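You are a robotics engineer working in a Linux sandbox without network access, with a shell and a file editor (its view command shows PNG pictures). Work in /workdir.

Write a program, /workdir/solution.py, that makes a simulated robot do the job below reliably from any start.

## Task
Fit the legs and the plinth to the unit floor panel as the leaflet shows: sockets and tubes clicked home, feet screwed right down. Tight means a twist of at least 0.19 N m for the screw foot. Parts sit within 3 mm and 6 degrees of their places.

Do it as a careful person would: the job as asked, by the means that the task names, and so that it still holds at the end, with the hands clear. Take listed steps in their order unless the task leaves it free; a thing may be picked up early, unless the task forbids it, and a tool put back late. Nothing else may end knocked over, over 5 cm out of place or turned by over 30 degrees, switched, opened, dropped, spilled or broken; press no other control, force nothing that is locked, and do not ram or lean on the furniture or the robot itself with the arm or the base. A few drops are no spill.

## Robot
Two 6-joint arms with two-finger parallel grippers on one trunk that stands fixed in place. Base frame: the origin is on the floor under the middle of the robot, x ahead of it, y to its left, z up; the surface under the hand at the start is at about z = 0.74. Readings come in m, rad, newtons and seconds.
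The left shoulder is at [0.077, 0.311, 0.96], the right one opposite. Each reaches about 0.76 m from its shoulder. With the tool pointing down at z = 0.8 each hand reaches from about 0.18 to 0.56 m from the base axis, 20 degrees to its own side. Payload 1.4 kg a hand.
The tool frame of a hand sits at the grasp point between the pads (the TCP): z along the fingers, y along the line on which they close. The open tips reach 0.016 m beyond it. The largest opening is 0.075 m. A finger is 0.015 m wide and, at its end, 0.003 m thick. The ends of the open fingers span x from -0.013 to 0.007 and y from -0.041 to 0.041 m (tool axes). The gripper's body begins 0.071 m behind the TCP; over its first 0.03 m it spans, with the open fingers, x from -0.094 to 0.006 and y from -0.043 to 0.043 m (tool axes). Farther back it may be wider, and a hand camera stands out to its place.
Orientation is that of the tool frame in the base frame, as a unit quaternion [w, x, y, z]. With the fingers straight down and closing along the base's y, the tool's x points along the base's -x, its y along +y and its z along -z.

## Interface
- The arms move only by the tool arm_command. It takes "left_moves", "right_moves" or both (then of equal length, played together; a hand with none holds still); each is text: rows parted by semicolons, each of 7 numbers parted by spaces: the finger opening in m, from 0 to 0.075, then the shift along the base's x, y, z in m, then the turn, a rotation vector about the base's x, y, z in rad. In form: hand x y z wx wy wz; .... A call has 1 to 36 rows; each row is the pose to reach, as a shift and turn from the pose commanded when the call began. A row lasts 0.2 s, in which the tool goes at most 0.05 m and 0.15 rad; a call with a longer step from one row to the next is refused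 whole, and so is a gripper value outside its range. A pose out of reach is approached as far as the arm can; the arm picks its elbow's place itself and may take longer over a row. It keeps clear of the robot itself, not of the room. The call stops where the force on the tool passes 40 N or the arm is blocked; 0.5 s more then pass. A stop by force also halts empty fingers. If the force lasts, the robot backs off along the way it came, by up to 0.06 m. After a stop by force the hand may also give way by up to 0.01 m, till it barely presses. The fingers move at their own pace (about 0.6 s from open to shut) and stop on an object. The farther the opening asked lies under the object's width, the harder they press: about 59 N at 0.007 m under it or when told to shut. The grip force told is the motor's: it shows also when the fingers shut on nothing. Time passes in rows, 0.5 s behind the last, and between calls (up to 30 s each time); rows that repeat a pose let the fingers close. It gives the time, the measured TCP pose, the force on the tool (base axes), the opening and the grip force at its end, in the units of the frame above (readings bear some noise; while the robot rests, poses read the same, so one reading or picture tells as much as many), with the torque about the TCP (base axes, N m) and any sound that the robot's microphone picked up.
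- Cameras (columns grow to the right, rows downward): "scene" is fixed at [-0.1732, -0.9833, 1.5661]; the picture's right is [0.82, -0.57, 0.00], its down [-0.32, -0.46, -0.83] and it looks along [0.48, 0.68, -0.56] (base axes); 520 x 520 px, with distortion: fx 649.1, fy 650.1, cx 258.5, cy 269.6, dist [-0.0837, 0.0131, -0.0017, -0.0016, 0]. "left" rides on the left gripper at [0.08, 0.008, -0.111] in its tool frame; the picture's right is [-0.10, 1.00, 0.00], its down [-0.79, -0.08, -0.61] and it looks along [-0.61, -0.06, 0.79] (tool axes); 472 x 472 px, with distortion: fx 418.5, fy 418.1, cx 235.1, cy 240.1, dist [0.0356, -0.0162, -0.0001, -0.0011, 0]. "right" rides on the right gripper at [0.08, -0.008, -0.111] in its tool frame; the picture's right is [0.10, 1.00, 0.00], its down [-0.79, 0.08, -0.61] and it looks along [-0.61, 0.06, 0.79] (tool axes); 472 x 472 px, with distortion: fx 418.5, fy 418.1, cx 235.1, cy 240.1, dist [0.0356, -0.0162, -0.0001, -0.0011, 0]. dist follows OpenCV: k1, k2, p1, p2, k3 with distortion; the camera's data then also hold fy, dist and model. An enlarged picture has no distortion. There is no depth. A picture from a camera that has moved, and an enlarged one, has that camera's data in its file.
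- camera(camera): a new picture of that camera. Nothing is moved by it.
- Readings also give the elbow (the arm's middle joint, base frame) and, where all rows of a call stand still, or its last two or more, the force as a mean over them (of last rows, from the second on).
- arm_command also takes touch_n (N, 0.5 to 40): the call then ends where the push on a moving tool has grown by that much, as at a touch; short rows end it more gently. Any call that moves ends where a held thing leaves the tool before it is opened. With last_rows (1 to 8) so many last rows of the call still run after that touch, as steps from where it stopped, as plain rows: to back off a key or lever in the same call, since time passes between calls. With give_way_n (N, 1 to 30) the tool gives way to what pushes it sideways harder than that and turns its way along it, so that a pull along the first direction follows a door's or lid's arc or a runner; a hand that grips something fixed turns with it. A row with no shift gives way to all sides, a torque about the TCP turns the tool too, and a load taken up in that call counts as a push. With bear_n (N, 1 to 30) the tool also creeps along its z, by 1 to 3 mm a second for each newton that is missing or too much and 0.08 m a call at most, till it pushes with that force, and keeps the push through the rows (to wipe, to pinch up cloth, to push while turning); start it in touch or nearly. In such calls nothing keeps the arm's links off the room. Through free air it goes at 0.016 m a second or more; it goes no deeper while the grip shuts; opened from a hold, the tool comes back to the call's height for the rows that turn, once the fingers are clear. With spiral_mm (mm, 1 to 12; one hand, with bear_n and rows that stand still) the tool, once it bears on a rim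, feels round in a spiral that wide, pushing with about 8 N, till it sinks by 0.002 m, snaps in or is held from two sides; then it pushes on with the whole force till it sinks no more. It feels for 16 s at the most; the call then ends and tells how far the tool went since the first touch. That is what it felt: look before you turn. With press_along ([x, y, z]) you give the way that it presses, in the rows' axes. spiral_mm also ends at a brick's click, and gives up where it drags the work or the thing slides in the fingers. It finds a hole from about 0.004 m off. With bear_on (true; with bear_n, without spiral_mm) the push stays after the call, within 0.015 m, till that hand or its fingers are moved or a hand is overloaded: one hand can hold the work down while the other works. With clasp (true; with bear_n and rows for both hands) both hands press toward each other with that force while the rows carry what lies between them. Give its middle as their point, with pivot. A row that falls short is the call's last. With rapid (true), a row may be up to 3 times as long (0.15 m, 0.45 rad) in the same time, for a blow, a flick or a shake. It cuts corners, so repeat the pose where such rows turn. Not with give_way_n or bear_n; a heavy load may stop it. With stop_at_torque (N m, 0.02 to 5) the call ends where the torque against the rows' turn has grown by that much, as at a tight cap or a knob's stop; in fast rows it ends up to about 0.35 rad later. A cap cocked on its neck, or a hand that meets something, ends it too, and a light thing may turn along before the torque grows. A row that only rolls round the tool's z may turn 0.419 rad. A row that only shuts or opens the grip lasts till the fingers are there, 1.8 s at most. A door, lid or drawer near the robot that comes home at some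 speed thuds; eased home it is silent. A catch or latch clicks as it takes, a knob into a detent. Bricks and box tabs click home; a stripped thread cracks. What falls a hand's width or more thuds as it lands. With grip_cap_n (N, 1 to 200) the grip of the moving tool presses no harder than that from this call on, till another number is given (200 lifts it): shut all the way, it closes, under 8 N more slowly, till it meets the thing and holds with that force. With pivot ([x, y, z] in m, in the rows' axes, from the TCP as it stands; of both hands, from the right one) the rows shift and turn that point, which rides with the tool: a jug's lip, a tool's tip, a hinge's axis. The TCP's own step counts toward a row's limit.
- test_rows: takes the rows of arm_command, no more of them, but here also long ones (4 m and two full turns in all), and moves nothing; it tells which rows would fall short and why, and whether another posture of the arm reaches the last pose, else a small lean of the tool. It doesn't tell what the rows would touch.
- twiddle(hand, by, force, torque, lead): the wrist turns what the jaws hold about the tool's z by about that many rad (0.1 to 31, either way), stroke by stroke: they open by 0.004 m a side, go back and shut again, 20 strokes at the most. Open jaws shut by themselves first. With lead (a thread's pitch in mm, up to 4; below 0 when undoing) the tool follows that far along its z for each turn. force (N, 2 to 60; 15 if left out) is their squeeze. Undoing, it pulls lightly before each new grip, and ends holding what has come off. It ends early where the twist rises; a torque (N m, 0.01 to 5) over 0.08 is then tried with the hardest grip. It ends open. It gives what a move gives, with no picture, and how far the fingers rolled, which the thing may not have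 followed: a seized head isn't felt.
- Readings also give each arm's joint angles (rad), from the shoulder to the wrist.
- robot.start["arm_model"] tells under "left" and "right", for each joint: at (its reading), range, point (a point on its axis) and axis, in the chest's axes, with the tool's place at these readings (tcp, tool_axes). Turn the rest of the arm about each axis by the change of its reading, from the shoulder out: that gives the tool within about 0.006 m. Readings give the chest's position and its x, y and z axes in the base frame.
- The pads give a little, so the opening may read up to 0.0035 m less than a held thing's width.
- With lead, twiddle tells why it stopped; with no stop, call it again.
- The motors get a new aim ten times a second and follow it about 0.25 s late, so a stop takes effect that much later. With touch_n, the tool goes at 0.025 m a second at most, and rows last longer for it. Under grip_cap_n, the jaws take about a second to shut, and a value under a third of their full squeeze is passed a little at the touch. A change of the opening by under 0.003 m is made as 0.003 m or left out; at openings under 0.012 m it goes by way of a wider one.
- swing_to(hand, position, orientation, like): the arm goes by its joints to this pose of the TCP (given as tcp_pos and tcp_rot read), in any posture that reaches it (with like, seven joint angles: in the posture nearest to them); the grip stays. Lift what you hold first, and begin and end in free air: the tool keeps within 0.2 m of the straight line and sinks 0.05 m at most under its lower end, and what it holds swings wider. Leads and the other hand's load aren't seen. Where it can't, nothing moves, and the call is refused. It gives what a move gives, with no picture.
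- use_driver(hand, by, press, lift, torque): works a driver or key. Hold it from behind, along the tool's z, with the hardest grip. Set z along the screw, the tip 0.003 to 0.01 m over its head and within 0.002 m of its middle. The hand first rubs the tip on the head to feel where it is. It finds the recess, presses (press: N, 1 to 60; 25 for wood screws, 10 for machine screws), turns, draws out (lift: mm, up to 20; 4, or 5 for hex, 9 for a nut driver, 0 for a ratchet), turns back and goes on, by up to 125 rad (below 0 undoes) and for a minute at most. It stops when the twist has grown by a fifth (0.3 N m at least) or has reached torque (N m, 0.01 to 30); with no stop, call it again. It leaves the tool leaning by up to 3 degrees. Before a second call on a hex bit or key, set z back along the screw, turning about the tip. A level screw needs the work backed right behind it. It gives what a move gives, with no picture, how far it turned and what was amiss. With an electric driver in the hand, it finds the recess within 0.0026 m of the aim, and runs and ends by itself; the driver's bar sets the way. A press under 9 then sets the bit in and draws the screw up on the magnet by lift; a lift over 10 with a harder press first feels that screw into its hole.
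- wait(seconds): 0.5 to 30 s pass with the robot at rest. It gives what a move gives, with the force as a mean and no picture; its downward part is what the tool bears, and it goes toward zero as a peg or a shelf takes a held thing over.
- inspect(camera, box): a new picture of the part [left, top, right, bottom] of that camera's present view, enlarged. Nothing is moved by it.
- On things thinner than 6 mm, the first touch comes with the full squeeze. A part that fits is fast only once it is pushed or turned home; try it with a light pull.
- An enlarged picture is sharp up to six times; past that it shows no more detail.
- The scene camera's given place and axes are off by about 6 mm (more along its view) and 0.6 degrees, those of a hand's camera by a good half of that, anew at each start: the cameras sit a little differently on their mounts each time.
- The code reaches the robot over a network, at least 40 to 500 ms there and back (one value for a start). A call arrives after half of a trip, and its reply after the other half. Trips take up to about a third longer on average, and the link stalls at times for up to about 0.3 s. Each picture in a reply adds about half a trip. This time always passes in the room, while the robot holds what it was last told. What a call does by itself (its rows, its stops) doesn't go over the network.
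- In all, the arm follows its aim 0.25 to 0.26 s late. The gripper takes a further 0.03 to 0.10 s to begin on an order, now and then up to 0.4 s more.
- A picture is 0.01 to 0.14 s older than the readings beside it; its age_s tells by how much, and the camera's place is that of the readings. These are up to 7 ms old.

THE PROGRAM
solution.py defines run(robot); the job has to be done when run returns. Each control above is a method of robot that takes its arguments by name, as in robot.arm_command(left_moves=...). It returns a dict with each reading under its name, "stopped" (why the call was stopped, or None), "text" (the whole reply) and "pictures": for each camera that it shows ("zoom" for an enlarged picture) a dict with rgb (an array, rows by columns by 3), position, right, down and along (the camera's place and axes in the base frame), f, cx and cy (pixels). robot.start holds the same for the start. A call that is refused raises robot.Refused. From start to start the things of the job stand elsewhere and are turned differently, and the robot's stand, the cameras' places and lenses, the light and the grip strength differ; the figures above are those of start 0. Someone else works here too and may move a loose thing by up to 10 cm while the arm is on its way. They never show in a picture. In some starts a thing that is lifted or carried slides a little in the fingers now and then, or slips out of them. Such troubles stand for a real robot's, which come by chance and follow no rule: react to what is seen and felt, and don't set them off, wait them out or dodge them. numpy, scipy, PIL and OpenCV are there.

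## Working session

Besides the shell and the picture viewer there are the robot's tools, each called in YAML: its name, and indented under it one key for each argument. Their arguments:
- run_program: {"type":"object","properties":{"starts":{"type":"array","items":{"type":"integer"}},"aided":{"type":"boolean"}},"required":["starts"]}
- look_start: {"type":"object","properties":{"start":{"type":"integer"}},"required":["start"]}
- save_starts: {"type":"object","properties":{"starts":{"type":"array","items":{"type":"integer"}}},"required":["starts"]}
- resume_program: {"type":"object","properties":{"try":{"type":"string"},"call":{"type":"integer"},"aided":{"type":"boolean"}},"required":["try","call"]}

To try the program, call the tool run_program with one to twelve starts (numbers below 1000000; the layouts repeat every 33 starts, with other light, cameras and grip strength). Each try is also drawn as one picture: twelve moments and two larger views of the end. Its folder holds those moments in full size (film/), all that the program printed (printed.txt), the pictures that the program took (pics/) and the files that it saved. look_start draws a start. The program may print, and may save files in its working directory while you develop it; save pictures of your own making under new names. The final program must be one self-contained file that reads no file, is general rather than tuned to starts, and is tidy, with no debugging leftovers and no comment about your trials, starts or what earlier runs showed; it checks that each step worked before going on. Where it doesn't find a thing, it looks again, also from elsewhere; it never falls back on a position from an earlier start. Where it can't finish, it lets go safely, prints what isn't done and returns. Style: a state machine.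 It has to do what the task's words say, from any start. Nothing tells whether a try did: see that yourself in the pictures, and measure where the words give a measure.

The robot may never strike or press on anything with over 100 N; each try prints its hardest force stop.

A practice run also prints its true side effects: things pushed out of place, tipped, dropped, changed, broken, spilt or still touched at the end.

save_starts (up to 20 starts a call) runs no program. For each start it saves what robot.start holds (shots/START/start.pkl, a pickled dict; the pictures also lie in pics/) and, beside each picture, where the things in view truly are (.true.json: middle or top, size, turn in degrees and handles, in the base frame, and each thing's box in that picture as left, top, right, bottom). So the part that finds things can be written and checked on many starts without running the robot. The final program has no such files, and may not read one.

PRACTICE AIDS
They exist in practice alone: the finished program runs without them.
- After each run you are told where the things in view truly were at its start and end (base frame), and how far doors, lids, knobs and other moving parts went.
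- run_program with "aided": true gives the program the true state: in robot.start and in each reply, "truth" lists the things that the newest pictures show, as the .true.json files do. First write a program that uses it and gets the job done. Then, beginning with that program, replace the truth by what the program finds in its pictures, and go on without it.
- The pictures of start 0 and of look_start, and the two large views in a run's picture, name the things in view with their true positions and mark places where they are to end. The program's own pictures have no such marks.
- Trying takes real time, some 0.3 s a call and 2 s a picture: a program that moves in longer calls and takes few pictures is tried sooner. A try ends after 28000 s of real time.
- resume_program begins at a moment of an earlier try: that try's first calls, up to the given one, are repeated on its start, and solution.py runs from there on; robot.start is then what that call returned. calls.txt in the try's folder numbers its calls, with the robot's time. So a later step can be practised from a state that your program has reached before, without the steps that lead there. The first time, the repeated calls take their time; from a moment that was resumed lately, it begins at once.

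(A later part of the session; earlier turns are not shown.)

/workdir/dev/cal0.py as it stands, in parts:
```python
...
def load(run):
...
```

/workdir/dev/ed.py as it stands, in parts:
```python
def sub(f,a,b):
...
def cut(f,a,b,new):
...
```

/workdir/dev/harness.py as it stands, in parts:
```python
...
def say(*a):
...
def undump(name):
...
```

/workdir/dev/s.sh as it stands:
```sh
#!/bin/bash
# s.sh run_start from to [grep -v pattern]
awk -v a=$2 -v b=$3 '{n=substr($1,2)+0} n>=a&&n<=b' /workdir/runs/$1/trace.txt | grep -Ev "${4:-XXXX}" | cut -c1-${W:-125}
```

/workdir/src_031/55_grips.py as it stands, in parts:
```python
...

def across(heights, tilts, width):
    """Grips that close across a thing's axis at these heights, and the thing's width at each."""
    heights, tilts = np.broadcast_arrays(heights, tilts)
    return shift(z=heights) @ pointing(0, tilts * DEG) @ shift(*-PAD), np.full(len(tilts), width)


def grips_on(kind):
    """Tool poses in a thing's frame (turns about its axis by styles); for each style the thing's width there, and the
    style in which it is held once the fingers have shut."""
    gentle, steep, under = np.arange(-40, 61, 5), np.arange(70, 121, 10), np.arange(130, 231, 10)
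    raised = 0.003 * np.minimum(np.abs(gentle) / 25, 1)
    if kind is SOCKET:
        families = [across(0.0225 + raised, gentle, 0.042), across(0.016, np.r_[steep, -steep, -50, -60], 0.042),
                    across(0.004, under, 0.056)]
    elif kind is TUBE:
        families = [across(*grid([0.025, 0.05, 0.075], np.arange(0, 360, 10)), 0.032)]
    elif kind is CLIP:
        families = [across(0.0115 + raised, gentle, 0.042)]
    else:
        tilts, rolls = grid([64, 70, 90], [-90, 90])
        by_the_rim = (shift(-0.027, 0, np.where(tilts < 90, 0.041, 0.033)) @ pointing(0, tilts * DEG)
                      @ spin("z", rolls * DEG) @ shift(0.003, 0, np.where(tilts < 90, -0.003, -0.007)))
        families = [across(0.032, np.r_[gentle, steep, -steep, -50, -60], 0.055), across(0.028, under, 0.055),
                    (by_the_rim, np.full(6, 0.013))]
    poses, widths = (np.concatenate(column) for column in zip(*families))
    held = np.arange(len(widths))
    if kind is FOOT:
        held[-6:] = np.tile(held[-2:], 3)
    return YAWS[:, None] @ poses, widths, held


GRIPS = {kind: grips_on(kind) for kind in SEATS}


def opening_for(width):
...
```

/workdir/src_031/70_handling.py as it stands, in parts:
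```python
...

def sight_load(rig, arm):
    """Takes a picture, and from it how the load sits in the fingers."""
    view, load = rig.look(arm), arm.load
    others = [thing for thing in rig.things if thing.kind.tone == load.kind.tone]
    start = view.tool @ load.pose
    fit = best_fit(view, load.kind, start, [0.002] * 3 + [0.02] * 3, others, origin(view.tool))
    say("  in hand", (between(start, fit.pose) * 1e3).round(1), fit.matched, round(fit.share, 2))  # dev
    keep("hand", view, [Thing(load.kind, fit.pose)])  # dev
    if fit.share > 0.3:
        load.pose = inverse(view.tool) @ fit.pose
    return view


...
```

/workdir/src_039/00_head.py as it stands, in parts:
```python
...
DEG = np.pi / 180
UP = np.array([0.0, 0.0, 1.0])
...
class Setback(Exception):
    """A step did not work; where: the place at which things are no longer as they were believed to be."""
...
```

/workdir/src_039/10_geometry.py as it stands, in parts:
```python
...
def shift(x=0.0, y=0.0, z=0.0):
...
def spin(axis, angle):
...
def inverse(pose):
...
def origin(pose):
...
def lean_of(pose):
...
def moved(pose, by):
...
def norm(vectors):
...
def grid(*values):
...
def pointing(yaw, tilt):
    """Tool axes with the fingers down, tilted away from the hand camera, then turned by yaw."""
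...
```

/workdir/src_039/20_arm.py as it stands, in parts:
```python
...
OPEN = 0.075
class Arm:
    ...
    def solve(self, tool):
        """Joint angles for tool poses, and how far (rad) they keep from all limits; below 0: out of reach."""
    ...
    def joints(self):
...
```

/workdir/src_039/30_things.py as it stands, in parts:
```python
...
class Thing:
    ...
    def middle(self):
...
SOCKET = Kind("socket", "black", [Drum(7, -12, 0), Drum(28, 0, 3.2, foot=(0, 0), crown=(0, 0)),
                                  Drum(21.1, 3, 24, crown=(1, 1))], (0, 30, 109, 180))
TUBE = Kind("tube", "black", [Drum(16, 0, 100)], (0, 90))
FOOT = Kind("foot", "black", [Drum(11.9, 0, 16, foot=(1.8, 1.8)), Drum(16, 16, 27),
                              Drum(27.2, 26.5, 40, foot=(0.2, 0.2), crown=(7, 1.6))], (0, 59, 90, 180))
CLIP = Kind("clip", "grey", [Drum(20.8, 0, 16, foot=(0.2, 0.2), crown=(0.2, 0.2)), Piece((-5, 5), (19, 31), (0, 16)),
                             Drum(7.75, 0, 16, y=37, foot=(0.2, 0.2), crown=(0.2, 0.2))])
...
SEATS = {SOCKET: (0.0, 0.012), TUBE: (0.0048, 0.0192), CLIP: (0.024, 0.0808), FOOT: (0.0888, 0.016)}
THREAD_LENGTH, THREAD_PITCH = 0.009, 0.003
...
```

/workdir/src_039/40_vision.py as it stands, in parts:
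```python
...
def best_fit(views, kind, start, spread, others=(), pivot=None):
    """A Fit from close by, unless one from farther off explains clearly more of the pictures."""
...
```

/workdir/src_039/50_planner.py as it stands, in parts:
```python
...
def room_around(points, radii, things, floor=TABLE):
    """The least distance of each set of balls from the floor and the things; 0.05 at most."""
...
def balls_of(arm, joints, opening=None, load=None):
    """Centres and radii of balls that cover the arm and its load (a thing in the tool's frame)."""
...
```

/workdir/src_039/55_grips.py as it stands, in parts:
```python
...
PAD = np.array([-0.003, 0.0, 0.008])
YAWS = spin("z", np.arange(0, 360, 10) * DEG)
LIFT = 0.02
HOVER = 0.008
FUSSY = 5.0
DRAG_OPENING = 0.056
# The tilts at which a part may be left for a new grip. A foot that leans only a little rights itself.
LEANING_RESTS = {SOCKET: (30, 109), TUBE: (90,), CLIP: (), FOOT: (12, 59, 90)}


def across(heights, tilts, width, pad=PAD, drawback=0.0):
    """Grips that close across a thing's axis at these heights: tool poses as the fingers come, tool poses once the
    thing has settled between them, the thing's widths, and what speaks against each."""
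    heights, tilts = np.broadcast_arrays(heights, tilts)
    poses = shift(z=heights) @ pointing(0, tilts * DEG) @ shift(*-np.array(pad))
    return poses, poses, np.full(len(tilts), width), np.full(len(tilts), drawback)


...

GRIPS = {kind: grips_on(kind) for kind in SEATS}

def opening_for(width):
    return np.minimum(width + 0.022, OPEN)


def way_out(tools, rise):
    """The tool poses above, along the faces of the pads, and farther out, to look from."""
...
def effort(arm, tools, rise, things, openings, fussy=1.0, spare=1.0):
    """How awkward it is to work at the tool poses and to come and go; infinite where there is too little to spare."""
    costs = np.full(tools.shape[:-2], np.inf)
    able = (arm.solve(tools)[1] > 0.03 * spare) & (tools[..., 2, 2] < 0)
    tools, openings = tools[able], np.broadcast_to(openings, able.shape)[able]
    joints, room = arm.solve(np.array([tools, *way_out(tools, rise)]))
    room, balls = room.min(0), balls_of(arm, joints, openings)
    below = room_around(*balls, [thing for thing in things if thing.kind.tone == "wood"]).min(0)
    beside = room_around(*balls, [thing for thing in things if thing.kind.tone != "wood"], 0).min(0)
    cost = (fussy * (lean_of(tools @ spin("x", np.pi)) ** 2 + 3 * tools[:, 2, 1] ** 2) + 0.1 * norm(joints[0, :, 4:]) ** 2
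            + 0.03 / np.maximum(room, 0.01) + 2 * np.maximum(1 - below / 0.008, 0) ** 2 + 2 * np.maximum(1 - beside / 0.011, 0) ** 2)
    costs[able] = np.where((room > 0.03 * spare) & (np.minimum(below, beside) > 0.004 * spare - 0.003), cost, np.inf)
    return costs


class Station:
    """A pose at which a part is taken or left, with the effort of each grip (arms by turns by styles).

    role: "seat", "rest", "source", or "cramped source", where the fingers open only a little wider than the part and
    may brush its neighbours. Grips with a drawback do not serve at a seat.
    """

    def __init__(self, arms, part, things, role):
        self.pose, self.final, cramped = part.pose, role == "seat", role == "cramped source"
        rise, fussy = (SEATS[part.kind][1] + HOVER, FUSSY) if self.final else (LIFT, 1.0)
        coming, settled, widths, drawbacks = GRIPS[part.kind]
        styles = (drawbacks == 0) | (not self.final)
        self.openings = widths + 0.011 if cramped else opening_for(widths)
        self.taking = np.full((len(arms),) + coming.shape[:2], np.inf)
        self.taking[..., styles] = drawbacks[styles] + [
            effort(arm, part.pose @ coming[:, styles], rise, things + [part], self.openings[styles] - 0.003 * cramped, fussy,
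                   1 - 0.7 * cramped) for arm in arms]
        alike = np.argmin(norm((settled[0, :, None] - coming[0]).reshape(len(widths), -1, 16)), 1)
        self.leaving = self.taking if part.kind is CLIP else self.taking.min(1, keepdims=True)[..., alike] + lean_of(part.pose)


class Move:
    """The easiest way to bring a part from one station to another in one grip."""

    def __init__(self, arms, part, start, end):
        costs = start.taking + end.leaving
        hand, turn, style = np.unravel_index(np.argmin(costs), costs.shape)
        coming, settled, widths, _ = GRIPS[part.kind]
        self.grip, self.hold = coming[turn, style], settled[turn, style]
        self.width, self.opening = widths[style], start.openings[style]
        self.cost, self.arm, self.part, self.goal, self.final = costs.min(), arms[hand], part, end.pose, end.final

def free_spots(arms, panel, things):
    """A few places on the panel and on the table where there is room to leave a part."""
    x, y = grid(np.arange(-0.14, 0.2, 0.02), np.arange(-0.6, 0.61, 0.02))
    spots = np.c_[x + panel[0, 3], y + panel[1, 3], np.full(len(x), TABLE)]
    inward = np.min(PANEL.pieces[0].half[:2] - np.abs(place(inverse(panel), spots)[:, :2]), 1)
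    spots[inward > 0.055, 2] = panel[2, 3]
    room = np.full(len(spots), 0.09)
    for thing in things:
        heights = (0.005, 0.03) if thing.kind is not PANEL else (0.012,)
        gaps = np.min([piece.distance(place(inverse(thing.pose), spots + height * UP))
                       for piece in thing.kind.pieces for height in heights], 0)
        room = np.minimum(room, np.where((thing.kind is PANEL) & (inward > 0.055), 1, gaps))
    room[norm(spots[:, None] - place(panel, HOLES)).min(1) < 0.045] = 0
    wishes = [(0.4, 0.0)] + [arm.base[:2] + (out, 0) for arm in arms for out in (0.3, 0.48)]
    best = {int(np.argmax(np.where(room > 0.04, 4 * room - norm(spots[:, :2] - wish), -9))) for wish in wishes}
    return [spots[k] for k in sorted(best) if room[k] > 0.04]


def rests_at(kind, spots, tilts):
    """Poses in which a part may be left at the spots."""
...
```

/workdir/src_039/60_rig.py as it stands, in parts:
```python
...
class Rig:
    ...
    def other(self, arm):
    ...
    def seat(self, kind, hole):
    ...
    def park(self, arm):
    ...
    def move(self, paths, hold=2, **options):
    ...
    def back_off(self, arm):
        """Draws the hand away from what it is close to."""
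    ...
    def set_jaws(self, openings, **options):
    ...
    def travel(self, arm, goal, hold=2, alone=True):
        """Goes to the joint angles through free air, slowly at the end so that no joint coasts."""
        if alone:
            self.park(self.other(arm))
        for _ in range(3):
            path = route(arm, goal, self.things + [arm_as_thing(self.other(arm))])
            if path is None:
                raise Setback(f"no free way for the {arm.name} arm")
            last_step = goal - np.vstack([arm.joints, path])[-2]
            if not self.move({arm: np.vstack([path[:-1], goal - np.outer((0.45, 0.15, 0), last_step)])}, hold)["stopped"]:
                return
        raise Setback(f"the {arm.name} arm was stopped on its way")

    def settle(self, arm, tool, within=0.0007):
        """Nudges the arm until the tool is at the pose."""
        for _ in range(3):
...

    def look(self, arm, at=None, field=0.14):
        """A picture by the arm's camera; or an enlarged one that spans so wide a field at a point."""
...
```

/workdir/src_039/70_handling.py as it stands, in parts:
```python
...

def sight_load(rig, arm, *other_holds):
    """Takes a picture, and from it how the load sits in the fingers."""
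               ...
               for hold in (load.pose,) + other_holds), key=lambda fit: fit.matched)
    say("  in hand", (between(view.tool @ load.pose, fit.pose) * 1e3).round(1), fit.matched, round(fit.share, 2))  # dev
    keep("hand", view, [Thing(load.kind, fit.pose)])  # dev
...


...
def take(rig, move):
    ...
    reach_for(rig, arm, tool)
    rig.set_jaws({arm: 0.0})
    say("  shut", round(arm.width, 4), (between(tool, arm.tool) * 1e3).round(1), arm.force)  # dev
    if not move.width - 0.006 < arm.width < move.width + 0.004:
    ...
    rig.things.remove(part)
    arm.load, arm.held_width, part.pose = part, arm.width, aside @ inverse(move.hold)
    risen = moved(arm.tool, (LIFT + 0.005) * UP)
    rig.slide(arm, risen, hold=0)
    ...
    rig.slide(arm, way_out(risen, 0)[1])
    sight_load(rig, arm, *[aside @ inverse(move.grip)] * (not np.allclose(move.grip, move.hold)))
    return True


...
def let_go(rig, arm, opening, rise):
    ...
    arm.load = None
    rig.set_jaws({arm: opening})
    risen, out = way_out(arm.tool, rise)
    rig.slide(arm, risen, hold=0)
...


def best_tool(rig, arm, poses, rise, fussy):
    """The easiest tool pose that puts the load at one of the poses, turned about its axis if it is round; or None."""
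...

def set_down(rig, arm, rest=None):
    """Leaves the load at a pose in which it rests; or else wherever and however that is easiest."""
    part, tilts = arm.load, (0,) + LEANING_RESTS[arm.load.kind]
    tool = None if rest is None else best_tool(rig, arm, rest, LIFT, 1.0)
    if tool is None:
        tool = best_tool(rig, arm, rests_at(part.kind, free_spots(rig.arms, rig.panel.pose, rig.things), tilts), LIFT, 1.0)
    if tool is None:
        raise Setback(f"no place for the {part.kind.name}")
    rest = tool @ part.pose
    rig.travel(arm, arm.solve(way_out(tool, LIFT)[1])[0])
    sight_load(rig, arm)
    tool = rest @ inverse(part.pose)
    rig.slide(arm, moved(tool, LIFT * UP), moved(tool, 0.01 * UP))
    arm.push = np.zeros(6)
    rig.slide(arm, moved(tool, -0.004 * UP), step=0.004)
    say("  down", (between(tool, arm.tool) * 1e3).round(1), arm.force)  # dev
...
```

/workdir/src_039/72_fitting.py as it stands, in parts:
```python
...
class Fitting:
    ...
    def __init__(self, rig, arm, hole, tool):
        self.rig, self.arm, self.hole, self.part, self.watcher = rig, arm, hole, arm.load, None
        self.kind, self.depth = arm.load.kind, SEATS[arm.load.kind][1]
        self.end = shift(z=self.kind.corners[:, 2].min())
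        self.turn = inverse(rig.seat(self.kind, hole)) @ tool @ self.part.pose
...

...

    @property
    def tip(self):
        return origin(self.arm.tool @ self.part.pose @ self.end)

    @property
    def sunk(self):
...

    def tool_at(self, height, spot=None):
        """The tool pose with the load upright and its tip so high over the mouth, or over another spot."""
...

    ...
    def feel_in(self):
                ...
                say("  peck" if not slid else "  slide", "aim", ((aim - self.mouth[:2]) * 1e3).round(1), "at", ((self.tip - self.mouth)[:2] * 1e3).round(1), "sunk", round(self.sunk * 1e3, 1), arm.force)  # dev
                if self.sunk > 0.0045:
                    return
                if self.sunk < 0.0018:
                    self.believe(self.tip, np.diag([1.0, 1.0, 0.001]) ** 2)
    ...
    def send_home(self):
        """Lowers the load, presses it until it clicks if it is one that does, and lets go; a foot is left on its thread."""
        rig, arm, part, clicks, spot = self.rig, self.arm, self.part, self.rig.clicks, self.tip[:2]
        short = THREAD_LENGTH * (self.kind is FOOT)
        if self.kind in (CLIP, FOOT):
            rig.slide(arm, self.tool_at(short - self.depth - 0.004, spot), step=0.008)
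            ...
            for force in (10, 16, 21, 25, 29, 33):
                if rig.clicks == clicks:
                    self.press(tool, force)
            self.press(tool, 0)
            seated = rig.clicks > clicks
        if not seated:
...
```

```bash
cd /workdir && W=150 dev/s.sh 039_start60 116 3000 'sight|panel|hover|ends|former|stroke|check|  foot|peck|slide|TRUE|press' | grep -B9 -m2 SETBACK; ls runs/039_start60/ck* | tr '\n' ' ' | sed 's/runs.039_start60.//g'
```

```text
[324 604s]   in hand [ 0.5 -0.3 -2.   5.6  2.7  1.1] 49 0.9600
[324 604s]   fitting tilt 0
[327 612s]   in hand [ 0.1 -0.1 -0.  -0.1 -0.4 -0. ] 13 0.6500
[334 620s]   ! arm_command None | heard: snap
[339 626s] MOVE tube 3 left [ 0.36 -0.3   0.79] 179 tilt 61 ('rest', array([0.37, 0.34, 0.76]), 90) 3.4000
[342 646s]   relocate tube [ 3. -3.  0. -5. 18.  0.] 65 0.7400
[345 651s]   reach [-0.3 -0.4  0.  -3.9 -3.5  4.1]
[346 652s]   shut 0.0311 [-0.3 -0.4  0.  -3.9 -3.5  4.1] [-1.4  2.1  2.8]
[349 655s]   in hand [-2.7  4.2  6.6 47.8 19.6 -2.2] 51 0.9100
[349 655s] SETBACK set_down no place for the tube
[354 672s] SETBACK recover no place for the tube
ck_0075_survey.pkl ck_0116_choose.pkl ck_0138_choose.pkl ck_0162_choose.pkl ck_0189_choose.pkl ck_0213_choose.pkl ck_0237_choose.pkl ck_0256_choose.pkl ck_0282_choose.pkl ck_0298_choose.pkl ck_0301_choose.pkl ck_0316_choose.pkl ck_0339_choose.pkl ck_0349_recover.pkl ck_0354_recover.pkl ck_0360_recover.pkl ck_0364_recover.pkl ck_0368_recover.pkl ck_0372_recover.pkl 
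```

```bash
cd /workdir && cat > /tmp/r.py <<'E'
exec(open('/workdir/dev/lib.py').read())
job,n=undump('/workdir/runs/039_start60/ck_0349_recover.pkl'); rig=job.rig; m=job.move; arm=m.arm
print(inverse(arm.load.pose).round(3)); print(m.grip.round(3))
spots=free_spots(rig.arms,rig.panel.pose,rig.things); print(np.round(spots,2))
for s in spots:
  for tilt in (0,90):
    P=np.array(rests_at(TUBE,[s],(tilt,))); tools=(P[:,None]@spin('z',np.arange(0,360,5)*DEG)@inverse(arm.load.pose)).reshape(-1,4,4)
    j,room=arm.solve(np.array([tools,*way_out(tools,LIFT)])); ok=(room.min(0)>0.006)&(tools[:,2,2]<0)
    if ok.any():
        b=balls_of(arm,j[:,ok],0.053); print(s.round(2),tilt,ok.sum(),room_around(*b,[t for t in rig.things if t.kind.tone=='wood']).min(0).max().round(4),room_around(*b,rig.things).min(0).max().round(4))
    else: print(s.round(2),tilt,0)
print([(t.kind.name,t.middle.round(2)) for t in rig.things if not t.seat])
E
python3 /tmp/r.py
```

```text
[[-0.45  -0.006  0.893 -0.   ]
 [ 0.004 -1.    -0.005 -0.001]
 [ 0.893  0.001  0.45   0.055]
 [ 0.     0.     0.     1.   ]]
[[-0.5   -0.     0.866 -0.008]
 [ 0.    -1.    -0.     0.   ]
 [ 0.866  0.     0.5    0.049]
 [ 0.     0.     0.     1.   ]]
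[[ 0.34  0.3   0.74]
 [ 0.36 -0.28  0.74]
 [ 0.46  0.04  0.76]
 [ 0.54  0.48  0.74]]
[0.34 0.3  0.74] 0 0
[0.34 0.3  0.74] 90 94 -0.0028 -0.0028
[ 0.36 -0.28  0.74] 0 0
[ 0.36 -0.28  0.74] 90 30 -0.0112 -0.0112
[0.46 0.04 0.76] 0 0
[0.46 0.04 0.76] 90 35 -0.0028 -0.0028
[0.54 0.48 0.74] 0 0
[0.54 0.48 0.74] 90 35 -0.0028 -0.0028
[('platform', array([0.03, 0.  , 1.15])), ('panel', array([0.46, 0.06, 0.75])), ('walls and leaflet', array([0.36, 0.06, 1.19])), ('stand', array([0.65, 0.07, 0.76])), ('holder', array([ 0.55, -0.19,  0.75])), ('holder', array([0.51, 0.3 , 0.75])), ('stand', array([ 0.27, -0.5 ,  0.76])), ('plinth', array([0.66, 0.07, 0.8 ])), ('foot', array([ 0.52, -0.38,  0.76])), ('foot', array([ 0.62, -0.35,  0.76])), ('foot', array([0.69, 0.44, 0.76])), ('foot', array([0.73, 0.3 , 0.76])), ('clip', array([0.37, 0.45, 0.75])), ('clip', array([ 0.38, -0.39,  0.75]))]
```

```bash
cd /workdir && python3 - <<'E'
exec(open('dev/ed.py').read())
# grips
cut('55_grips.py','def across(','GRIPS = {','''def across(heights, tilts, width):
    """Grips that close across a thing's axis at these heights: tool poses, the thing's widths, and the squeezes."""
    heights, tilts = np.broadcast_arrays(heights, tilts)
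    return shift(z=heights) @ pointing(0, tilts * DEG) @ shift(*-PAD), np.full(len(tilts), width), np.full(len(tilts), FIRM)


def by_the_rim():
    """The same for grips on both faces of a foot's plate. They reach far, as the hand can lie low on its side.

    The plate is a wedge, so the fingers go in up to the neck and squeeze gently.
    """
    tilts, rolls = grid((72, 66), (-90, 90))
    poses = shift(-0.011, 0, 0.0332) @ pointing(0, tilts * DEG) @ spin("z", rolls * DEG) @ shift(0.003, 0, -0.016)
    return poses, np.full(len(tilts), 0.02), np.full(len(tilts), GENTLE)


def grips_on(kind):
    """The grips on a kind of part, in its frame; the poses are laid out as turns about its axis by styles."""
    slight, steep, under = np.arange(-40, 61, 5), np.arange(70, 121, 10), np.arange(130, 231, 10)
    raised = 0.003 * np.minimum(np.abs(slight) / 25, 1)
    if kind is SOCKET:
        families = [across(0.0225 + raised, slight, 0.042), across(0.016, np.r_[steep, -steep, -50, -60], 0.042),
                    across(0.004, under, 0.056)]
    elif kind is TUBE:
        families = [across(*grid([0.025, 0.05, 0.075], np.arange(0, 360, 10)), 0.032)]
    elif kind is CLIP:
        families = [across(0.0115 + raised, slight, 0.042)]
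    else:
        families = [across(0.032, np.r_[slight, steep, -steep, -50, -60], 0.055), across(0.028, under, 0.055), by_the_rim()]
    poses, widths, squeezes = (np.concatenate(column) for column in zip(*families))
    return YAWS[:, None] @ poses, widths, squeezes


''')
sub('55_grips.py','DRAG_OPENING = 0.056\n','DRAG_OPENING = 0.056\nGENTLE, FIRM = 6, 200\n')
cut('55_grips.py','    role: "seat"','def free_spots','''    role: "seat", "rest", "source", or "cramped source", where the fingers open only a little wider than the part and
    may brush its neighbours. Gentle grips are a last resort, and do not serve at a seat.
    """

    def __init__(self, arms, part, things, role):
        self.pose, self.final, cramped = part.pose, role == "seat", role == "cramped source"
        rise, fussy = (SEATS[part.kind][1] + HOVER, FUSSY) if self.final else (LIFT, 1.0)
        grips, widths, squeezes = GRIPS[part.kind]
        self.openings = widths + 0.011 if cramped else opening_for(widths)
        self.taking = np.where(squeezes == FIRM, 0, np.inf if self.final else 1.5) + [
            effort(arm, part.pose @ grips, rise, things + [part], self.openings - 0.003 * cramped, fussy, 1 - 0.7 * cramped)
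            for arm in arms]
        self.leaving = self.taking if part.kind is CLIP else self.taking.min(1, keepdims=True) + lean_of(part.pose)


class Move:
    """The easiest way to bring a part from one station to another in one grip."""

    def __init__(self, arms, part, start, end):
        costs = start.taking + end.leaving
        hand, turn, style = np.unravel_index(np.argmin(costs), costs.shape)
        grips, widths, squeezes = GRIPS[part.kind]
        self.grip, self.width, self.squeeze, self.opening = grips[turn, style], widths[style], squeezes[style], start.openings[style]
        self.cost, self.arm, self.part, self.goal, self.final = costs.min(), arms[hand], part, end.pose, end.final


''')
sub('55_grips.py','''    cost = (fussy * (lean_of(tools @ spin("x", np.pi)) ** 2 + 3 * tools[:, 2, 1] ** 2) + 0.1 * norm(joints[0, :, 4:]) ** 2
            + 0.03 / np.maximum(room, 0.01) + 2 * np.maximum(1 - below / 0.008, 0) ** 2 + 2 * np.maximum(1 - beside / 0.011, 0) ** 2)
''','''    stretch = np.maximum(-0.72 - joints[0, :, 2], 0)
    cost = (fussy * (lean_of(tools @ spin("x", np.pi)) ** 2 + 3 * tools[:, 2, 1] ** 2) + 5 * (fussy - 1) * stretch ** 2
            + 0.1 * norm(joints[0, :, 4:]) ** 2 + 0.03 / np.maximum(room, 0.01)
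            + 2 * np.maximum(1 - below / 0.008, 0) ** 2 + 2 * np.maximum(1 - beside / 0.011, 0) ** 2)
''')
sub('55_grips.py','''    return np.minimum(width + 0.022, OPEN)''','''    return np.minimum(width + np.minimum(0.022, 0.78 * width), OPEN)''')
# handling
cut('70_handling.py','def sight_load(','    say("  in hand"','''def sight_load(rig, arm):
    """Takes a picture, and from it how the load sits in the fingers."""
    view, load = rig.look(arm), arm.load
    others = [thing for thing in rig.things if thing.kind.tone == load.kind.tone]
    fit = best_fit([view], load.kind, view.tool @ load.pose, [0.002] * 3 + [0.02] * 3, others, origin(view.tool))
''')
sub('70_handling.py','    rig.set_jaws({arm: 0.0})\n','    rig.set_jaws({arm: 0.0}, grip_cap_n=int(move.squeeze))\n')
sub('70_handling.py','aside @ inverse(move.hold)\n','aside @ inverse(move.grip)\n')
sub('70_handling.py','    sight_load(rig, arm, *[aside @ inverse(move.grip)] * (not np.allclose(move.grip, move.hold)))\n','    sight_load(rig, arm)\n')
sub('70_handling.py','    rig.set_jaws({arm: opening})\n','    rig.set_jaws({arm: opening}, grip_cap_n=FIRM)\n')
cut('70_handling.py','def set_down(','    rig.travel(arm, arm.solve(way_out(tool, LIFT)[1])[0])\n    sight_load','''def set_down(rig, arm, rest=None):
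    """Leaves the load at a pose in which it rests; or else wherever and however that is easiest.

    If the fingers stand out below it, it is let go from a little higher.
    """
    part = arm.load
    anywhere = rests_at(part.kind, free_spots(rig.arms, rig.panel.pose, rig.things), (0,) + LEANING_RESTS[part.kind])
    for gap, rests in itertools.product((0, 0.004, 0.01), (rest, anywhere)):
        tool = None if rests is None else best_tool(rig, arm, shift(z=gap) @ np.reshape(rests, (-1, 4, 4)), LIFT, 1.0)
        if tool is not None:
            break
    else:
        raise Setback(f"no place for the {part.kind.name}")
    rest = moved(tool @ part.pose, -gap * UP)
''')
sub('70_handling.py','''    tool = rest @ inverse(part.pose)
''','''    tool = moved(rest, gap * UP) @ inverse(part.pose)
''')
# rig
cut('60_rig.py','            if path is None:\n                raise Setback(f"no free way','    def settle','''            if path is None:
                self.back_off(arm)
                continue
            last_step = goal - np.vstack([arm.joints, path])[-2]
            if not self.move({arm: np.vstack([path[:-1], goal - np.outer((0.45, 0.15, 0), last_step)])}, hold)["stopped"]:
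                return
        raise Setback(f"no free way for the {arm.name} arm")

''')
# fitting
sub('72_fitting.py','''        self.kind, self.depth = arm.load.kind, SEATS[arm.load.kind][1]
''','''        self.kind, self.depth, self.clicks_before = arm.load.kind, SEATS[arm.load.kind][1], rig.clicks
''')
sub('72_fitting.py','''    def tool_at(self, height''','''    @property
    def clicked(self):
        return self.rig.clicks > self.clicks_before

    def tool_at(self, height''')
sub('72_fitting.py','''                if self.sunk > 0.0045:
                    return
''','''                if self.clicked or self.sunk > 0.0045 and norm((self.tip - self.mouth)[:2]) < 0.01:
                    return
                if self.sunk > 0.0045:
                    break
''')
sub('72_fitting.py','''        rig, arm, part, clicks, spot = self.rig, self.arm, self.part, self.rig.clicks, self.tip[:2]
        short = THREAD_LENGTH * (self.kind is FOOT)
''','''        rig, arm, part, spot = self.rig, self.arm, self.part, self.tip[:2]
        short = THREAD_LENGTH * (self.kind is FOOT)
        rig.park(rig.other(arm))
''')
sub('72_fitting.py','''                if rig.clicks == clicks:
''','''                if not self.clicked:
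''')
sub('72_fitting.py','seated = rig.clicks > clicks','seated = self.clicked')
E
cat dev/ff.py; sed -n 1,14p src/75_screwing.py; cat src/80_plinth.py
```

```text
exec(open('/workdir/dev/lib.py').read()); exec(open('/workdir/dev/layouts.py').read())
import os
for s in map(int,sys.argv[1:]):
    rig=fake_rig(s); panel=rig.things[2].pose
    rig.things=[t for t in rig.things if t.kind not in (SOCKET,TUBE,CLIP)]+[Thing(k,panel@shift(*h)@shift(z=SEATS[k][0])) for k in (SOCKET,TUBE) for h in HOLES]
    rig.things+=[Thing(FOOT,panel@shift(*h)@shift(z=SEATS[FOOT][0])) for h in HOLES[:3]]
    for f in [t for t in rig.things if t.kind is FOOT and t.middle[2]<.8]:
        r=min(norm(f.middle[:2]-a.base[:2]) for a in rig.arms)
        if r<.62: continue
        f.pose=moved(f.pose,(float(os.environ.get('DX',0)),0,0))
        things=[t for t in rig.things if t is f or t.kind is not FOOT or t.middle[2]>.8]
        task=(rig.arms,[f],panel@shift(*HOLES[3])@shift(z=SEATS[FOOT][0]),panel,things)
        m=plan_move(*task,"source"); c=''
        if not m: m=plan_move(*task,"cramped source"); c='cramped'
        if not m: print(s,round(r,3),round(lean_of(f.pose)/DEG),'NONE'); continue
        tool=f.pose@m.grip; a=m.arm
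        print(s,round(r,3),'lean',round(lean_of(f.pose)/DEG),c,a.name,'cost',m.cost.round(1),'w',m.width,'tilt',round(lean_of(tool@spin('x',np.pi))/DEG),'room',a.solve(tool)[1].round(3),'gap',clearance(a,a.solve(tool)[0],[t for t in things if t is not f],m.opening).round(4),'final' if m.final else ('rest',origin(m.goal).round(2),round(lean_of(m.goal)/DEG)))
# ---------------------------------------------------------------- screwing a foot down

TIGHT = 0.19
WRIST_FRICTION = 0.17


def plan_strokes(rig, foot):
    """The arm, the grip and the number of steps of YAWS by which it can turn the foot clockwise from there."""
    grips = GRIPS[FOOT][0]
    styles = np.flatnonzero(lean_of(grips[0] @ spin("x", np.pi)) < 46 * DEG)
    able = Station(rig.arms, foot, rig.obstacles(foot), "rest").taking[..., styles] < 2.0
    runs = np.cumprod([np.roll(able, k, 1) for k in range(20)], 0).sum(0) - 1
    merit = np.log(np.maximum(runs, 0.01)) - 2 * lean_of(grips[0, styles] @ spin("x", np.pi)) ** 2
    hand, turn, style = np.unravel_index(np.argmax(merit), merit.shape)
# ---------------------------------------------------------------- hanging the plinth

PINS = np.array([(-0.105, -0.0095, 0.0263), (0.105, -0.0095, 0.0263)])
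PIN_DEPTH = 0.0137
PLINTH_WEIGHT = 3.5
PINCH, ASKEW = 12, 38 * DEG
PLINTH_SKIN = np.column_stack(grid(np.linspace(-0.15, 0.15, 31), (0, 0.016), (0.003, 0.03, 0.06, 0.12)))
EYE = np.array([(0, 0.037, 0.016)])
LEG = Kind("leg", "black", SOCKET.pieces[1:] + [Drum(16, 40, 116), Drum(27.2, 115.3, 128.8, foot=(0.2, 0.2), crown=(7, 1.6))])


def sight_plinth(rig, view, start, pivot):
    """The Fit of the plinth from among starts around a pose."""
    shifts = np.column_stack(grid((0, -0.01, 0.01), (0, -0.004, 0.004, -0.008, 0.008), (0, -0.005, 0.005)))
    others = [leg for leg in rig.fitted() if norm(leg.middle - origin(view.pose)) < norm(pivot - origin(view.pose)) + 0.2]
    fits = [Fit([view], PLINTH, start @ shift(*by), [0.004] * 3 + [0.015] * 3, (8, 5, 3, 2), others, pivot) for by in shifts]
    fit = max(fits, key=lambda fit: fit.matched - (norm(between(start, fit.pose)[:3]) / 0.004) ** 2)
    say("  board", view.arm.name, (between(start, fit.pose) * 1e3).round(0), fit.matched, round(fit.share, 2))  # dev
    keep("board" + view.arm.name[0], view, [Thing(PLINTH, fit.pose)])  # dev
    return fit


def sight_leg(rig, views, hole):
    """The Fit of the leg at that hole."""
    base, clip = rig.seat(SOCKET, hole), rig.fitted(CLIP, hole)[0]
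    others = [part for part in rig.fitted() if part.seat[1] != hole and part.seat[1] > 1] + [clip]
    leg = best_fit(views, LEG, base, [0.003, 0.003, 0.002, 0.008, 0.008, 0], others, place(clip.pose, EYE)[0])
    say("  leg", hole, (between(base, leg.pose) * 1e3).round(1), leg.matched, round(leg.share, 2))  # dev
    keep(f"leg{hole}", views[0], [Thing(LEG, leg.pose)])  # dev
    return leg


def peer_at_clip(rig, hole):
    """A close picture of the clip at that hole."""
    around = np.column_stack(grid((-0.012, 0.012), (0.03, 0.042), (0.005, 0.02, 0.035)))
    return rig.peer(place(rig.seat(CLIP, hole), np.vstack([around, [(0, 0, 0.115), (0, -0.035, -0.02)]])), (0.2, 0.3))


def sight_clip(rig, hole):
    """Takes the turn of the clip at that hole from a close look."""
    view, clip = peer_at_clip(rig, hole), rig.fitted(CLIP, hole)[0]
    views = [view, rig.look(view.arm, clip.middle, 0.11)]
    leg = sight_leg(rig, views, hole)
    if leg.share < 0.35:
        raise Setback("the legs are not where they were")
    ring = leg.pose @ inverse(rig.seat(SOCKET, hole)) @ clip.pose
    fits = [Fit(views[1:], CLIP, ring @ spin("z", turn * DEG), [0.0005] * 3 + [0, 0, 0.05], (10, 6, 3, 2),
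                rig.fitted(TUBE) + rig.fitted(FOOT), origin(ring)) for turn in (0, -6, 6, -12, 12, -20, 20, -30, 30)]
    turned = max(fits, key=lambda fit: fit.matched + 4 * (fit is fits[0]))
    if turned.share > 0.25:
        clip.pose = clip.pose @ spin("z", heading(inverse(ring) @ turned.pose))
    say("  clip", hole, round(heading(inverse(rig.seat(CLIP, hole)) @ clip.pose) / DEG, 1), round(turned.share, 2), [fit.matched for fit in fits])  # dev
    keep(f"clip{hole}", views[1], [Thing(CLIP, turned.pose)])  # dev
    verdict(rig, view.arm, clip)  # dev


def look_at_plinth(rig, plinth):
    """Takes the plinth's pose from a wide view."""
    points = place(plinth.pose, np.column_stack(grid(np.linspace(-0.16, 0.16, 7), (-0.02,), (0.01, 0.06, 0.13))))
    relocate(rig, rig.peer(points, (0.3, 0.42), axis_of(plinth.pose, "y")), plinth)


def peer_at_end(rig, hole):
    """A close picture of the leg at that hole, with the plinth's face and end behind it."""
    points = np.array([(0.15, -0.003, z) for z in (0.01, 0.05, 0.09, 0.12)] + [(0.13, -0.003, 0.003), (0.12, -0.003, 0.12),
                      (0.105, -0.0465, 0.135), (0.105, -0.08, 0.005), (0.135, -0.0465, 0.005)]) * (2 * hole - 1, 1, 1)
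    return rig.peer(place(rig.seat(PLINTH, 0), points), (0.22, 0.34), axis_of(rig.panel.pose, "y"))


def pin_miss(rig, view, hole, plinth):
    """How far the pin at that hole is off its place, along the panel's axes, if the plinth stands on the panel."""
    leg = sight_leg(rig, [view], hole)
    seat = leg.pose @ shift(*-HOLES[hole]) @ PLINTH_SEAT
    start = seat @ shift(*place(inverse(rig.seat(PLINTH, 0)), origin(plinth.pose)[None])[0] * (1, 1, 0))
    board = best_fit([view], PLINTH, start, [0.002, 0.002, 0, 0.006, 0.006, 0.006], rig.fitted(), place(start, PINS)[hole])
    miss = (place(inverse(seat) @ board.pose, PINS) - PINS)[hole]
    say("  pin", hole, view.arm.name, (miss * 1e3).round(1), (between(seat, board.pose)[3:] / DEG).round(1), board.matched, round(board.share, 2))  # dev
    keep(f"pin{hole}", view, [Thing(PLINTH, board.pose)])  # dev
    verdict(rig, view.arm, Thing(PLINTH, rig.seat(PLINTH, 0)))  # dev
    if min(leg.share, board.share) < 0.35:
        raise Setback("the plinth is not at its seat", plinth.middle)
    plinth.pose = rig.seat(PLINTH, 0) @ shift(*miss)
    return miss


def pinch(skew, shallower=0.0):
    """For fingers askew on an end of the plinth: how far they reach past its corner, how much of its length lies
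    between them, and their width."""
    overlap = 0.021 - 0.007 * skew - shallower
    bite = (overlap + 0.016 * np.sin(skew)) / np.cos(skew)
    return overlap, bite, 0.016 * np.cos(skew) + bite * np.sin(skew)


def skew_of(grip):
    return np.arcsin(min(abs(grip[0, 1]), 0.9))


def grips_at_end(side):
    """Grips on one end of the plinth, by styles and skews, with their widths and drawbacks. Askew, a hand reaches farther."""
    heights, tilts = (column[:, None] for column in grid([0.07, 0.08, 0.09, 0.105, 0.118], np.arange(40, 90, 4) * DEG))
    skews = np.arange(0, 61, 5) * DEG + 0 * tilts
    overlap, bite, widths = pinch(skews)
    poses = (shift(side * (0.15 - bite / 2), 0.008, heights) @ spin("z", np.pi / 2 + side * (np.pi / 2 - skews))
             @ shift(overlap / 2) @ pointing(0, tilts) @ shift(0.011, 0, -0.0165))
    return poses, widths, 2.5 * skews ** 2 + 30 * np.maximum(heights - 0.105, 0)


def grips_on_top(places=(0,), drawback=2):
    places, turns, tilts = (column[:, None] for column in grid(places, [0, np.pi], np.arange(-20, 61, 5) * DEG))
    poses = shift(places, 0.008, 0.104) @ pointing(turns, tilts) @ shift(*-PAD)
    return poses, np.full(tilts.shape, 0.016), drawback + tilts ** 2 / 2


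def blindness(arm, grips):
    """The share of the nearest pin and leg that lies outside the picture of a hand with these grips."""
    points = np.array([(0.105, -0.0095, z) for z in (0.015, 0.03, 0.05)] + [(0.105, y, 0.05) for y in (-0.03, -0.05, -0.07)])
    seen = place(inverse(grips @ arm.mount), points * (-arm.side, 1, 1))
    return np.mean(np.any(np.abs(seen[..., :2]) > 0.54 * seen[..., 2:], -1), -1)


def easiest_hold(arm, family, start, way, end, things):
    """The cost of the easiest grip of a family, that grip at each pose of the way, and its width at the start.

    Where one skew does not suit both the start and the end, the hand swivels on the plinth as it goes.
    """
    poses, spans, drawbacks = family
    taking, leaving = (drawbacks + effort(arm, pose @ poses, 0.0, things + [Thing(PLINTH, pose)], spans + 0.014, 0, 0.6)
                       for pose in (start, end))
    swivels = np.abs(np.subtract.outer(*[np.arange(poses.shape[1])] * 2))
    costs = taking[:, :, None] + (leaving + 2 * blindness(arm, poses) * swivels.any())[:, None] + 0.3 * swivels + (swivels > 0)
    for best in np.argsort(costs, None)[:min(np.isfinite(costs).sum(), 200)]:
        style, first, last = np.unravel_index(best, costs.shape)
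        grips = blend(poses[style, first], poses[style, last], np.linspace(0, 1, len(way)))
        joints, room = arm.solve(way @ grips)
        if room.min() > 0.02 and clearance(arm, joints, things, spans[style, first]).min() > 0.002:
            return costs.flat[best], grips, spans[style, first]
    return np.inf, None, None


def plinth_room(poses, things):
    """How far the plinth keeps from the things at each pose."""
    return room_around(place(poses, np.vstack([PLINTH_SKIN, BRACKETS.corners[::4]])), 0, things)


def plinth_way(start, end, things):
    """Poses that lead from over one pose of the plinth to over another, as low as the things allow."""
    for height in (TABLE + 0.055, TABLE + 0.17):
        first, last = (moved(pose, (height - pose[2, 3]) * UP) for pose in (start, end))
        way = np.concatenate([first[None], glide(first, last, 0.02)])
        if plinth_room(way, [thing for thing in things if thing.kind is FOOT]).min() > 0.003:
            break
    return way


class Carry:
    """The easiest way for one of the teams of hands to bring the plinth from one pose to another, and the doing of it.

    grips: each hand's pose on the plinth. trim: by how much the hands are told to go beyond, so that they get there.
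    """

    def __init__(self, rig, start, end, final=False, teams=None):
        self.rig, self.goal, self.final, self.trim = rig, end, final, np.zeros(6)
        things = [thing for thing in rig.things if thing.kind is not PLINTH]
        self.way = end[None] if teams else plinth_way(start, end @ shift(y=0.012 * final), things)
        right, left = rig.arms
        options = [{arm: easiest_hold(arm, family, start, self.way, end, things) for arm, family in team.items()} for team in
                   teams or ({right: grips_at_end(1), left: grips_at_end(-1)}, {right: grips_on_top()}, {left: grips_on_top()})]
        costs = [sum(hold[0] for hold in option.values()) for option in options]
        self.cost, self.holds = min(costs), options[np.argmin(costs)]
        self.plinth, self.grips = None, {}

    @property
    def pose(self):
        """Where the hands have the plinth."""
        marks = 0.03 * np.vstack([np.eye(3), -np.eye(3)])
        own, now = (place(np.array(tools), marks).reshape(-1, 3)
                    for tools in (list(self.grips.values()), [arm.tool for arm in self.grips]))
        pose = shift(*now.mean(0))
        pose[:3, :3] = Rotation.align_vectors(now - now.mean(0), own - own.mean(0))[0].as_matrix()
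        return pose @ shift(*-own.mean(0))

    def know(self, pose):
        self.plinth.pose = pose
        self.grips = {arm: inverse(pose) @ arm.tool for arm in self.holds}

    def go(self, *poses, step=0.012, bearing=PLINTH_WEIGHT, shove=0.0, grips=None):
        """Takes the plinth straight from pose to pose, bearing so much of its weight, shoving it lengthwise and
        swivelling to other grips.

        So that it is not squeezed out, hands that sit askew press toward each other and shut only so far.
        """
        path = np.vstack([glide(start, end, step) for start, end in zip((self.pose,) + poses, poses)])
        path = np.array([twisted(pose, self.trim, origin(pose)) for pose in path])
        before, self.grips = self.grips, grips or self.grips
        clasp = PINCH * max(np.sin(max(map(skew_of, self.grips.values()))) - 0.35, 0) * (len(self.grips) > 1)
        for arm, grip in self.grips.items():
            if arm.load:
                arm.opening = pinch(skew_of(grip), 0.007)[2] * (skew_of(grip) > ASKEW)
            lengthwise = (shove - clasp * np.sign(grip[0, 3])) * axis_of(path[-1], "x")
            arm.push = np.r_[bearing / len(self.grips) * UP + lengthwise, 0, 0, 0]
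        shares = np.linspace(0, 1, len(path) + 1)[1:]
        self.rig.move({arm: arm.solve(path @ blend(before[arm], grip, shares))[0] for arm, grip in self.grips.items()})
        self.plinth.pose = self.pose

    def settle(self, pose, within=0.0012):
        """Takes the plinth to the pose and nudges it until it is there."""
        self.go(pose, step=0.006)
        for _ in range(3):
            say("  settle", (between(pose, self.pose) * 1e3).round(1), [round(arm.width, 4) for arm in self.grips])  # dev
            if norm(place(pose, PINS) - place(self.pose, PINS)).max() < within:
                break
            self.trim = np.clip(self.trim + 0.7 * between(self.pose, pose), *np.outer((-1, 1), [0.03] * 3 + [0.1] * 3))
            self.go(pose)

    def grasp(self, plinth, squeeze):
        rig, self.plinth, tools = self.rig, plinth, {}
        for arm in rig.arms:
            rig.park(arm)
        for arm, (_, grips, width) in self.holds.items():
            arm.opening, tool = min(width + 0.022, OPEN), plinth.pose @ grips[0]
            rig.travel(arm, arm.solve(way_out(tool, 0)[1])[0], alone=False)
            view = rig.look(arm)
            fit = sight_plinth(rig, view, plinth.pose, origin(tool))
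            if fit.share < 0.4:
                raise Setback("the plinth is not where it was", plinth.middle)
            tools[arm] = moved(tool, origin(fit.pose @ grips[0]) - origin(tool))
        for arm, tool in tools.items():
            rig.slide(arm, way_out(tool, 0)[1], tool, step=0.008)
            arm.push = np.zeros(6)
            rig.settle(arm, tool, 0.002)
        rig.set_jaws({arm: width * (skew_of(grips[0]) > ASKEW) for arm, (_, grips, width) in self.holds.items()}, grip_cap_n=squeeze)
        say("  shut", [(round(arm.width, 4), round(float(self.holds[arm][2]), 4), (between(tools[arm], arm.tool) * 1e3).round(0)) for arm in tools])  # dev
        self.know(plinth.pose)
        if any(not max(0.012, self.holds[arm][2] - 0.012) < arm.width < self.holds[arm][2] + 0.01 for arm in tools):
            self.let_go()
            raise Setback("the plinth was missed", plinth.middle)
        self.go(plinth.pose, bearing=0)
        say("  clasped", [(round(arm.width, 4), (between(tools[arm], arm.tool) * 1e3).round(0)) for arm in tools])  # dev
        for arm in tools:
            arm.load, arm.held_width = Thing(PLINTH, inverse(self.grips[arm])), 0.016

    def take(self, plinth):
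        start = plinth.pose
        self.grasp(plinth, PINCH if len(self.holds) > 1 else 200)
        self.go(start)
        verdict(self.rig, self.rig.arms[0], Thing(PLINTH, self.pose))  # dev
        self.go(moved(start, 0.015 * UP), self.way[0], step=0.006)
        for k, pose in enumerate(self.way[1:]):
            self.go(pose, step=0.008, grips={arm: grips[k + 1] @ inverse(grips[k]) @ self.grips[arm]
                                             for arm, (_, grips, _) in self.holds.items()})
            say("  carried", [round(arm.width, 4) for arm in self.grips], (between(pose, self.pose) * 1e3).round(0))  # dev
            if len(self.holds) > 1: verdict(self.rig, self.rig.arms[0], Thing(PLINTH, self.pose))  # dev

    def let_go(self):
        for arm in self.grips:
            arm.load, arm.push = None, np.zeros(6)
        self.rig.move({arm: arm.joints for arm in self.grips})
        self.rig.set_jaws({arm: min(max(arm.width, 0.016) + 0.016, OPEN) for arm in self.grips}, grip_cap_n=200)
        for arm in self.grips:
            arm.push = None
            self.rig.slide(arm, way_out(arm.tool, 0)[1], step=0.008)

    def look(self):
        """Takes from a picture of each pin how the hands have the plinth. Returns the holes, views and Fits that showed it."""
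        rig, start, seen = self.rig, self.pose, []
        for hole in (0, 1):
            view = rig.look(rig.arms[1 - hole]) if len(self.grips) > 1 else peer_at_clip(rig, hole)
            board = sight_plinth(rig, view, start, place(start, PINS)[hole])
            if board.share > 0.4:
                seen.append((hole, view, board))
        if not seen:
            raise Setback("the plinth has shifted in the fingers", self.plinth.middle)
        self.know(blend(seen[0][2].pose, seen[-1][2].pose, [0.5])[0])
        return seen

    def lower(self, rest):
        self.settle(moved(rest, (self.pose[2, 3] - rest[2, 3]) * UP), 0.003)
        self.settle(moved(rest, 0.008 * UP), 0.002)
        self.go(moved(rest, -0.003 * UP), step=0.004, bearing=0)
        self.plinth.pose = moved(rest, (origin(self.pose) - origin(rest)) * (1, 1, 0))
        self.let_go()

    def set_down(self):
        if len(self.grips) > 1:
            self.look()
        self.lower(self.goal)

    def sight(self):
        """Looks at both pins and legs. Returns the mouths of the eyes, as the hands' readings have them."""
        rig, seen = self.rig, self.look()
        eyes = np.array([place(rig.fitted(CLIP, hole)[0].pose, EYE)[0] for hole in (0, 1)])
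        slopes = self.goal[:3, :3] @ np.eye(5)[[(0, 1, 2), (0, 3, 4)],]
        normal, pull = np.eye(5) / 0.005 ** 2, np.zeros(5)
        for hole, view, board in seen:
            leg, ray = sight_leg(rig, [view], hole), unit(eyes[hole] - origin(view.pose))
            if leg.share > 0.35:
                miss = (place(leg.pose @ inverse(rig.seat(SOCKET, hole)), eyes) - eyes
                        - place(board.pose, PINS) + place(self.pose, PINS))[hole]
                weight = slopes[hole].T @ inverse(board.doubt + leg.doubt + np.eye(3) * 0.0004 ** 2 + np.outer(ray, ray) * 0.002 ** 2)
                normal, pull = normal + weight @ slopes[hole], pull + weight @ miss
        say("  eyes", (np.linalg.solve(normal, pull) * 1e3).round(1), (np.sqrt(np.diag(inverse(normal))) * 1e3).round(1), "pins off", (((place(self.pose, PINS) - eyes - slopes @ np.linalg.solve(normal, pull)) @ self.goal[:3, :3]) * 1e3).round(1).tolist())  # dev
        verdict(rig, seen[0][1].arm, Thing(PLINTH, rig.seat(PLINTH, 0)))  # dev
        return eyes + slopes @ np.linalg.solve(normal, pull)

    def over(self, points, offsets):
        """The upright pose that has the pins at the points, each off by so much along the panel's axes."""
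        first, second = points + np.array(offsets) @ self.goal[:3, :3].T
        along = unit(second - first)
        return (shift(*(first + second) / 2) @ spin("z", np.arctan2(along[1], along[0])) @ spin("y", -np.arcsin(along[2]))
                @ shift(*-PINS.mean(0)))

    def hang(self):
        """Dabs each pin on its eye until it sinks in, then stands the plinth on the panel."""
        self.settle(moved(self.goal @ shift(y=0.012), (PIN_DEPTH + HOVER + 0.005) * UP), 0.003)
        eyes, offsets = self.sight(), np.zeros((2, 3))
        sunk, searches = np.zeros(2, bool), [Search(0.0018, 0.002) for _ in PINS]
        for attempt in range(16):
            lead, apart = int(sunk[0]), (eyes[1] - eyes[0]) @ self.goal[:3, 0] - norm(PINS[1] - PINS[0])
            offsets[lead, :2] = searches[lead].best()
            offsets[1 - lead, 0] = offsets[lead, 0] + apart * (2 * lead - 1)
            offsets[:, 2] = np.where(sunk, -0.008, 0.007)
            if attempt % 4 == 0 and not sunk.any():
                self.settle(self.over(eyes, offsets + (0, 0.003, 0)), 0.003)
                eyes = self.sight()
            self.settle(self.over(eyes, offsets))
            offsets[:, 2] = -0.011
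            self.go(self.over(eyes, offsets), step=0.004, bearing=PLINTH_WEIGHT / 2)
            misses = (place(self.pose, PINS) - eyes) @ self.goal[:3, :3]
            sunk = misses[:, 2] < -0.0055
            say("  peck", lead, (searches[lead].best() * 1e3).round(1), (misses * 1e3).round(1).tolist(), sunk)  # dev
            offsets[:, :2] = misses[:, :2]
            if sunk.all():
                offsets[:, 2] = -PIN_DEPTH - 0.003
                self.go(self.over(eyes, offsets), step=0.004, bearing=0)
                self.plinth.pose = self.goal
                return self.let_go()
            if not sunk[lead]:
                searches[lead].misses.append(misses[lead, :2])
            offsets[:, 2] = np.where(sunk, -0.008, 0.007)
            self.go(self.over(eyes, offsets), step=0.005)
        self.go(self.over(eyes, [(0, 0, HOVER)] * 2), step=0.005)
        raise Setback("the plinth's pins did not go in")


def plan_carry(rig, plinth):
    """The first Carry toward the plinth's seat: straight there, or to a rest between the legs for a new grip."""
    seat = rig.seat(PLINTH, 0)
    direct = Carry(rig, plinth.pose, seat, True)
    ways = [(direct.cost, direct)]
    x, y, turns = grid((-0.03, 0.03), (-0.05, 0, 0.05), np.arange(-120, -59, 15) * DEG)
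    rests = rig.panel.pose @ shift(x, y) @ spin("z", turns)
    for rest in rests[plinth_room(moved(rests, 0.005 * UP), rig.fitted()) > 0.007] if direct.cost == np.inf else ():
        first = Carry(rig, plinth.pose, rest)
        if first.cost < np.inf:
            ways.append((first.cost + Carry(rig, rest, seat, True).cost, first))
    cost, carry = min(ways, key=lambda way: way[0])
    if cost == np.inf:
        raise Setback("the plinth cannot be brought to its seat")
    return carry


def set_straight(rig, plinth):
    """Slides the hung plinth lengthwise with one hand, while the other watches an end."""
    families = (grips_on_top((-0.05, 0, 0.05), 0), grips_at_end(1), grips_at_end(-1))
    carry = Carry(rig, plinth.pose, plinth.pose, teams=[{arm: grips} for arm in rig.arms for grips in families])
    if carry.cost == np.inf:
        raise Setback("the plinth cannot be reached")
    holder, = carry.holds
    say("  STRAIGHT", describe(carry))  # dev
    carry.grasp(plinth, PINCH)
    try:
        hole = int(np.argmax(norm(place(plinth.pose, PINS) - (origin(holder.tool) + holder.base) / 2)))
        view, target = peer_at_end(rig, hole), carry.pose
        for _ in range(10):
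            aside = pin_miss(rig, view, hole, plinth)[0]
            if abs(aside) < 0.0008:
                break
            target = target @ shift(-np.clip(0.7 * aside, -0.003, 0.003))
            carry.go(target, step=0.001, bearing=0, shove=-np.sign(aside))
            view = rig.look(view.arm)
    finally:
        carry.let_go()
```

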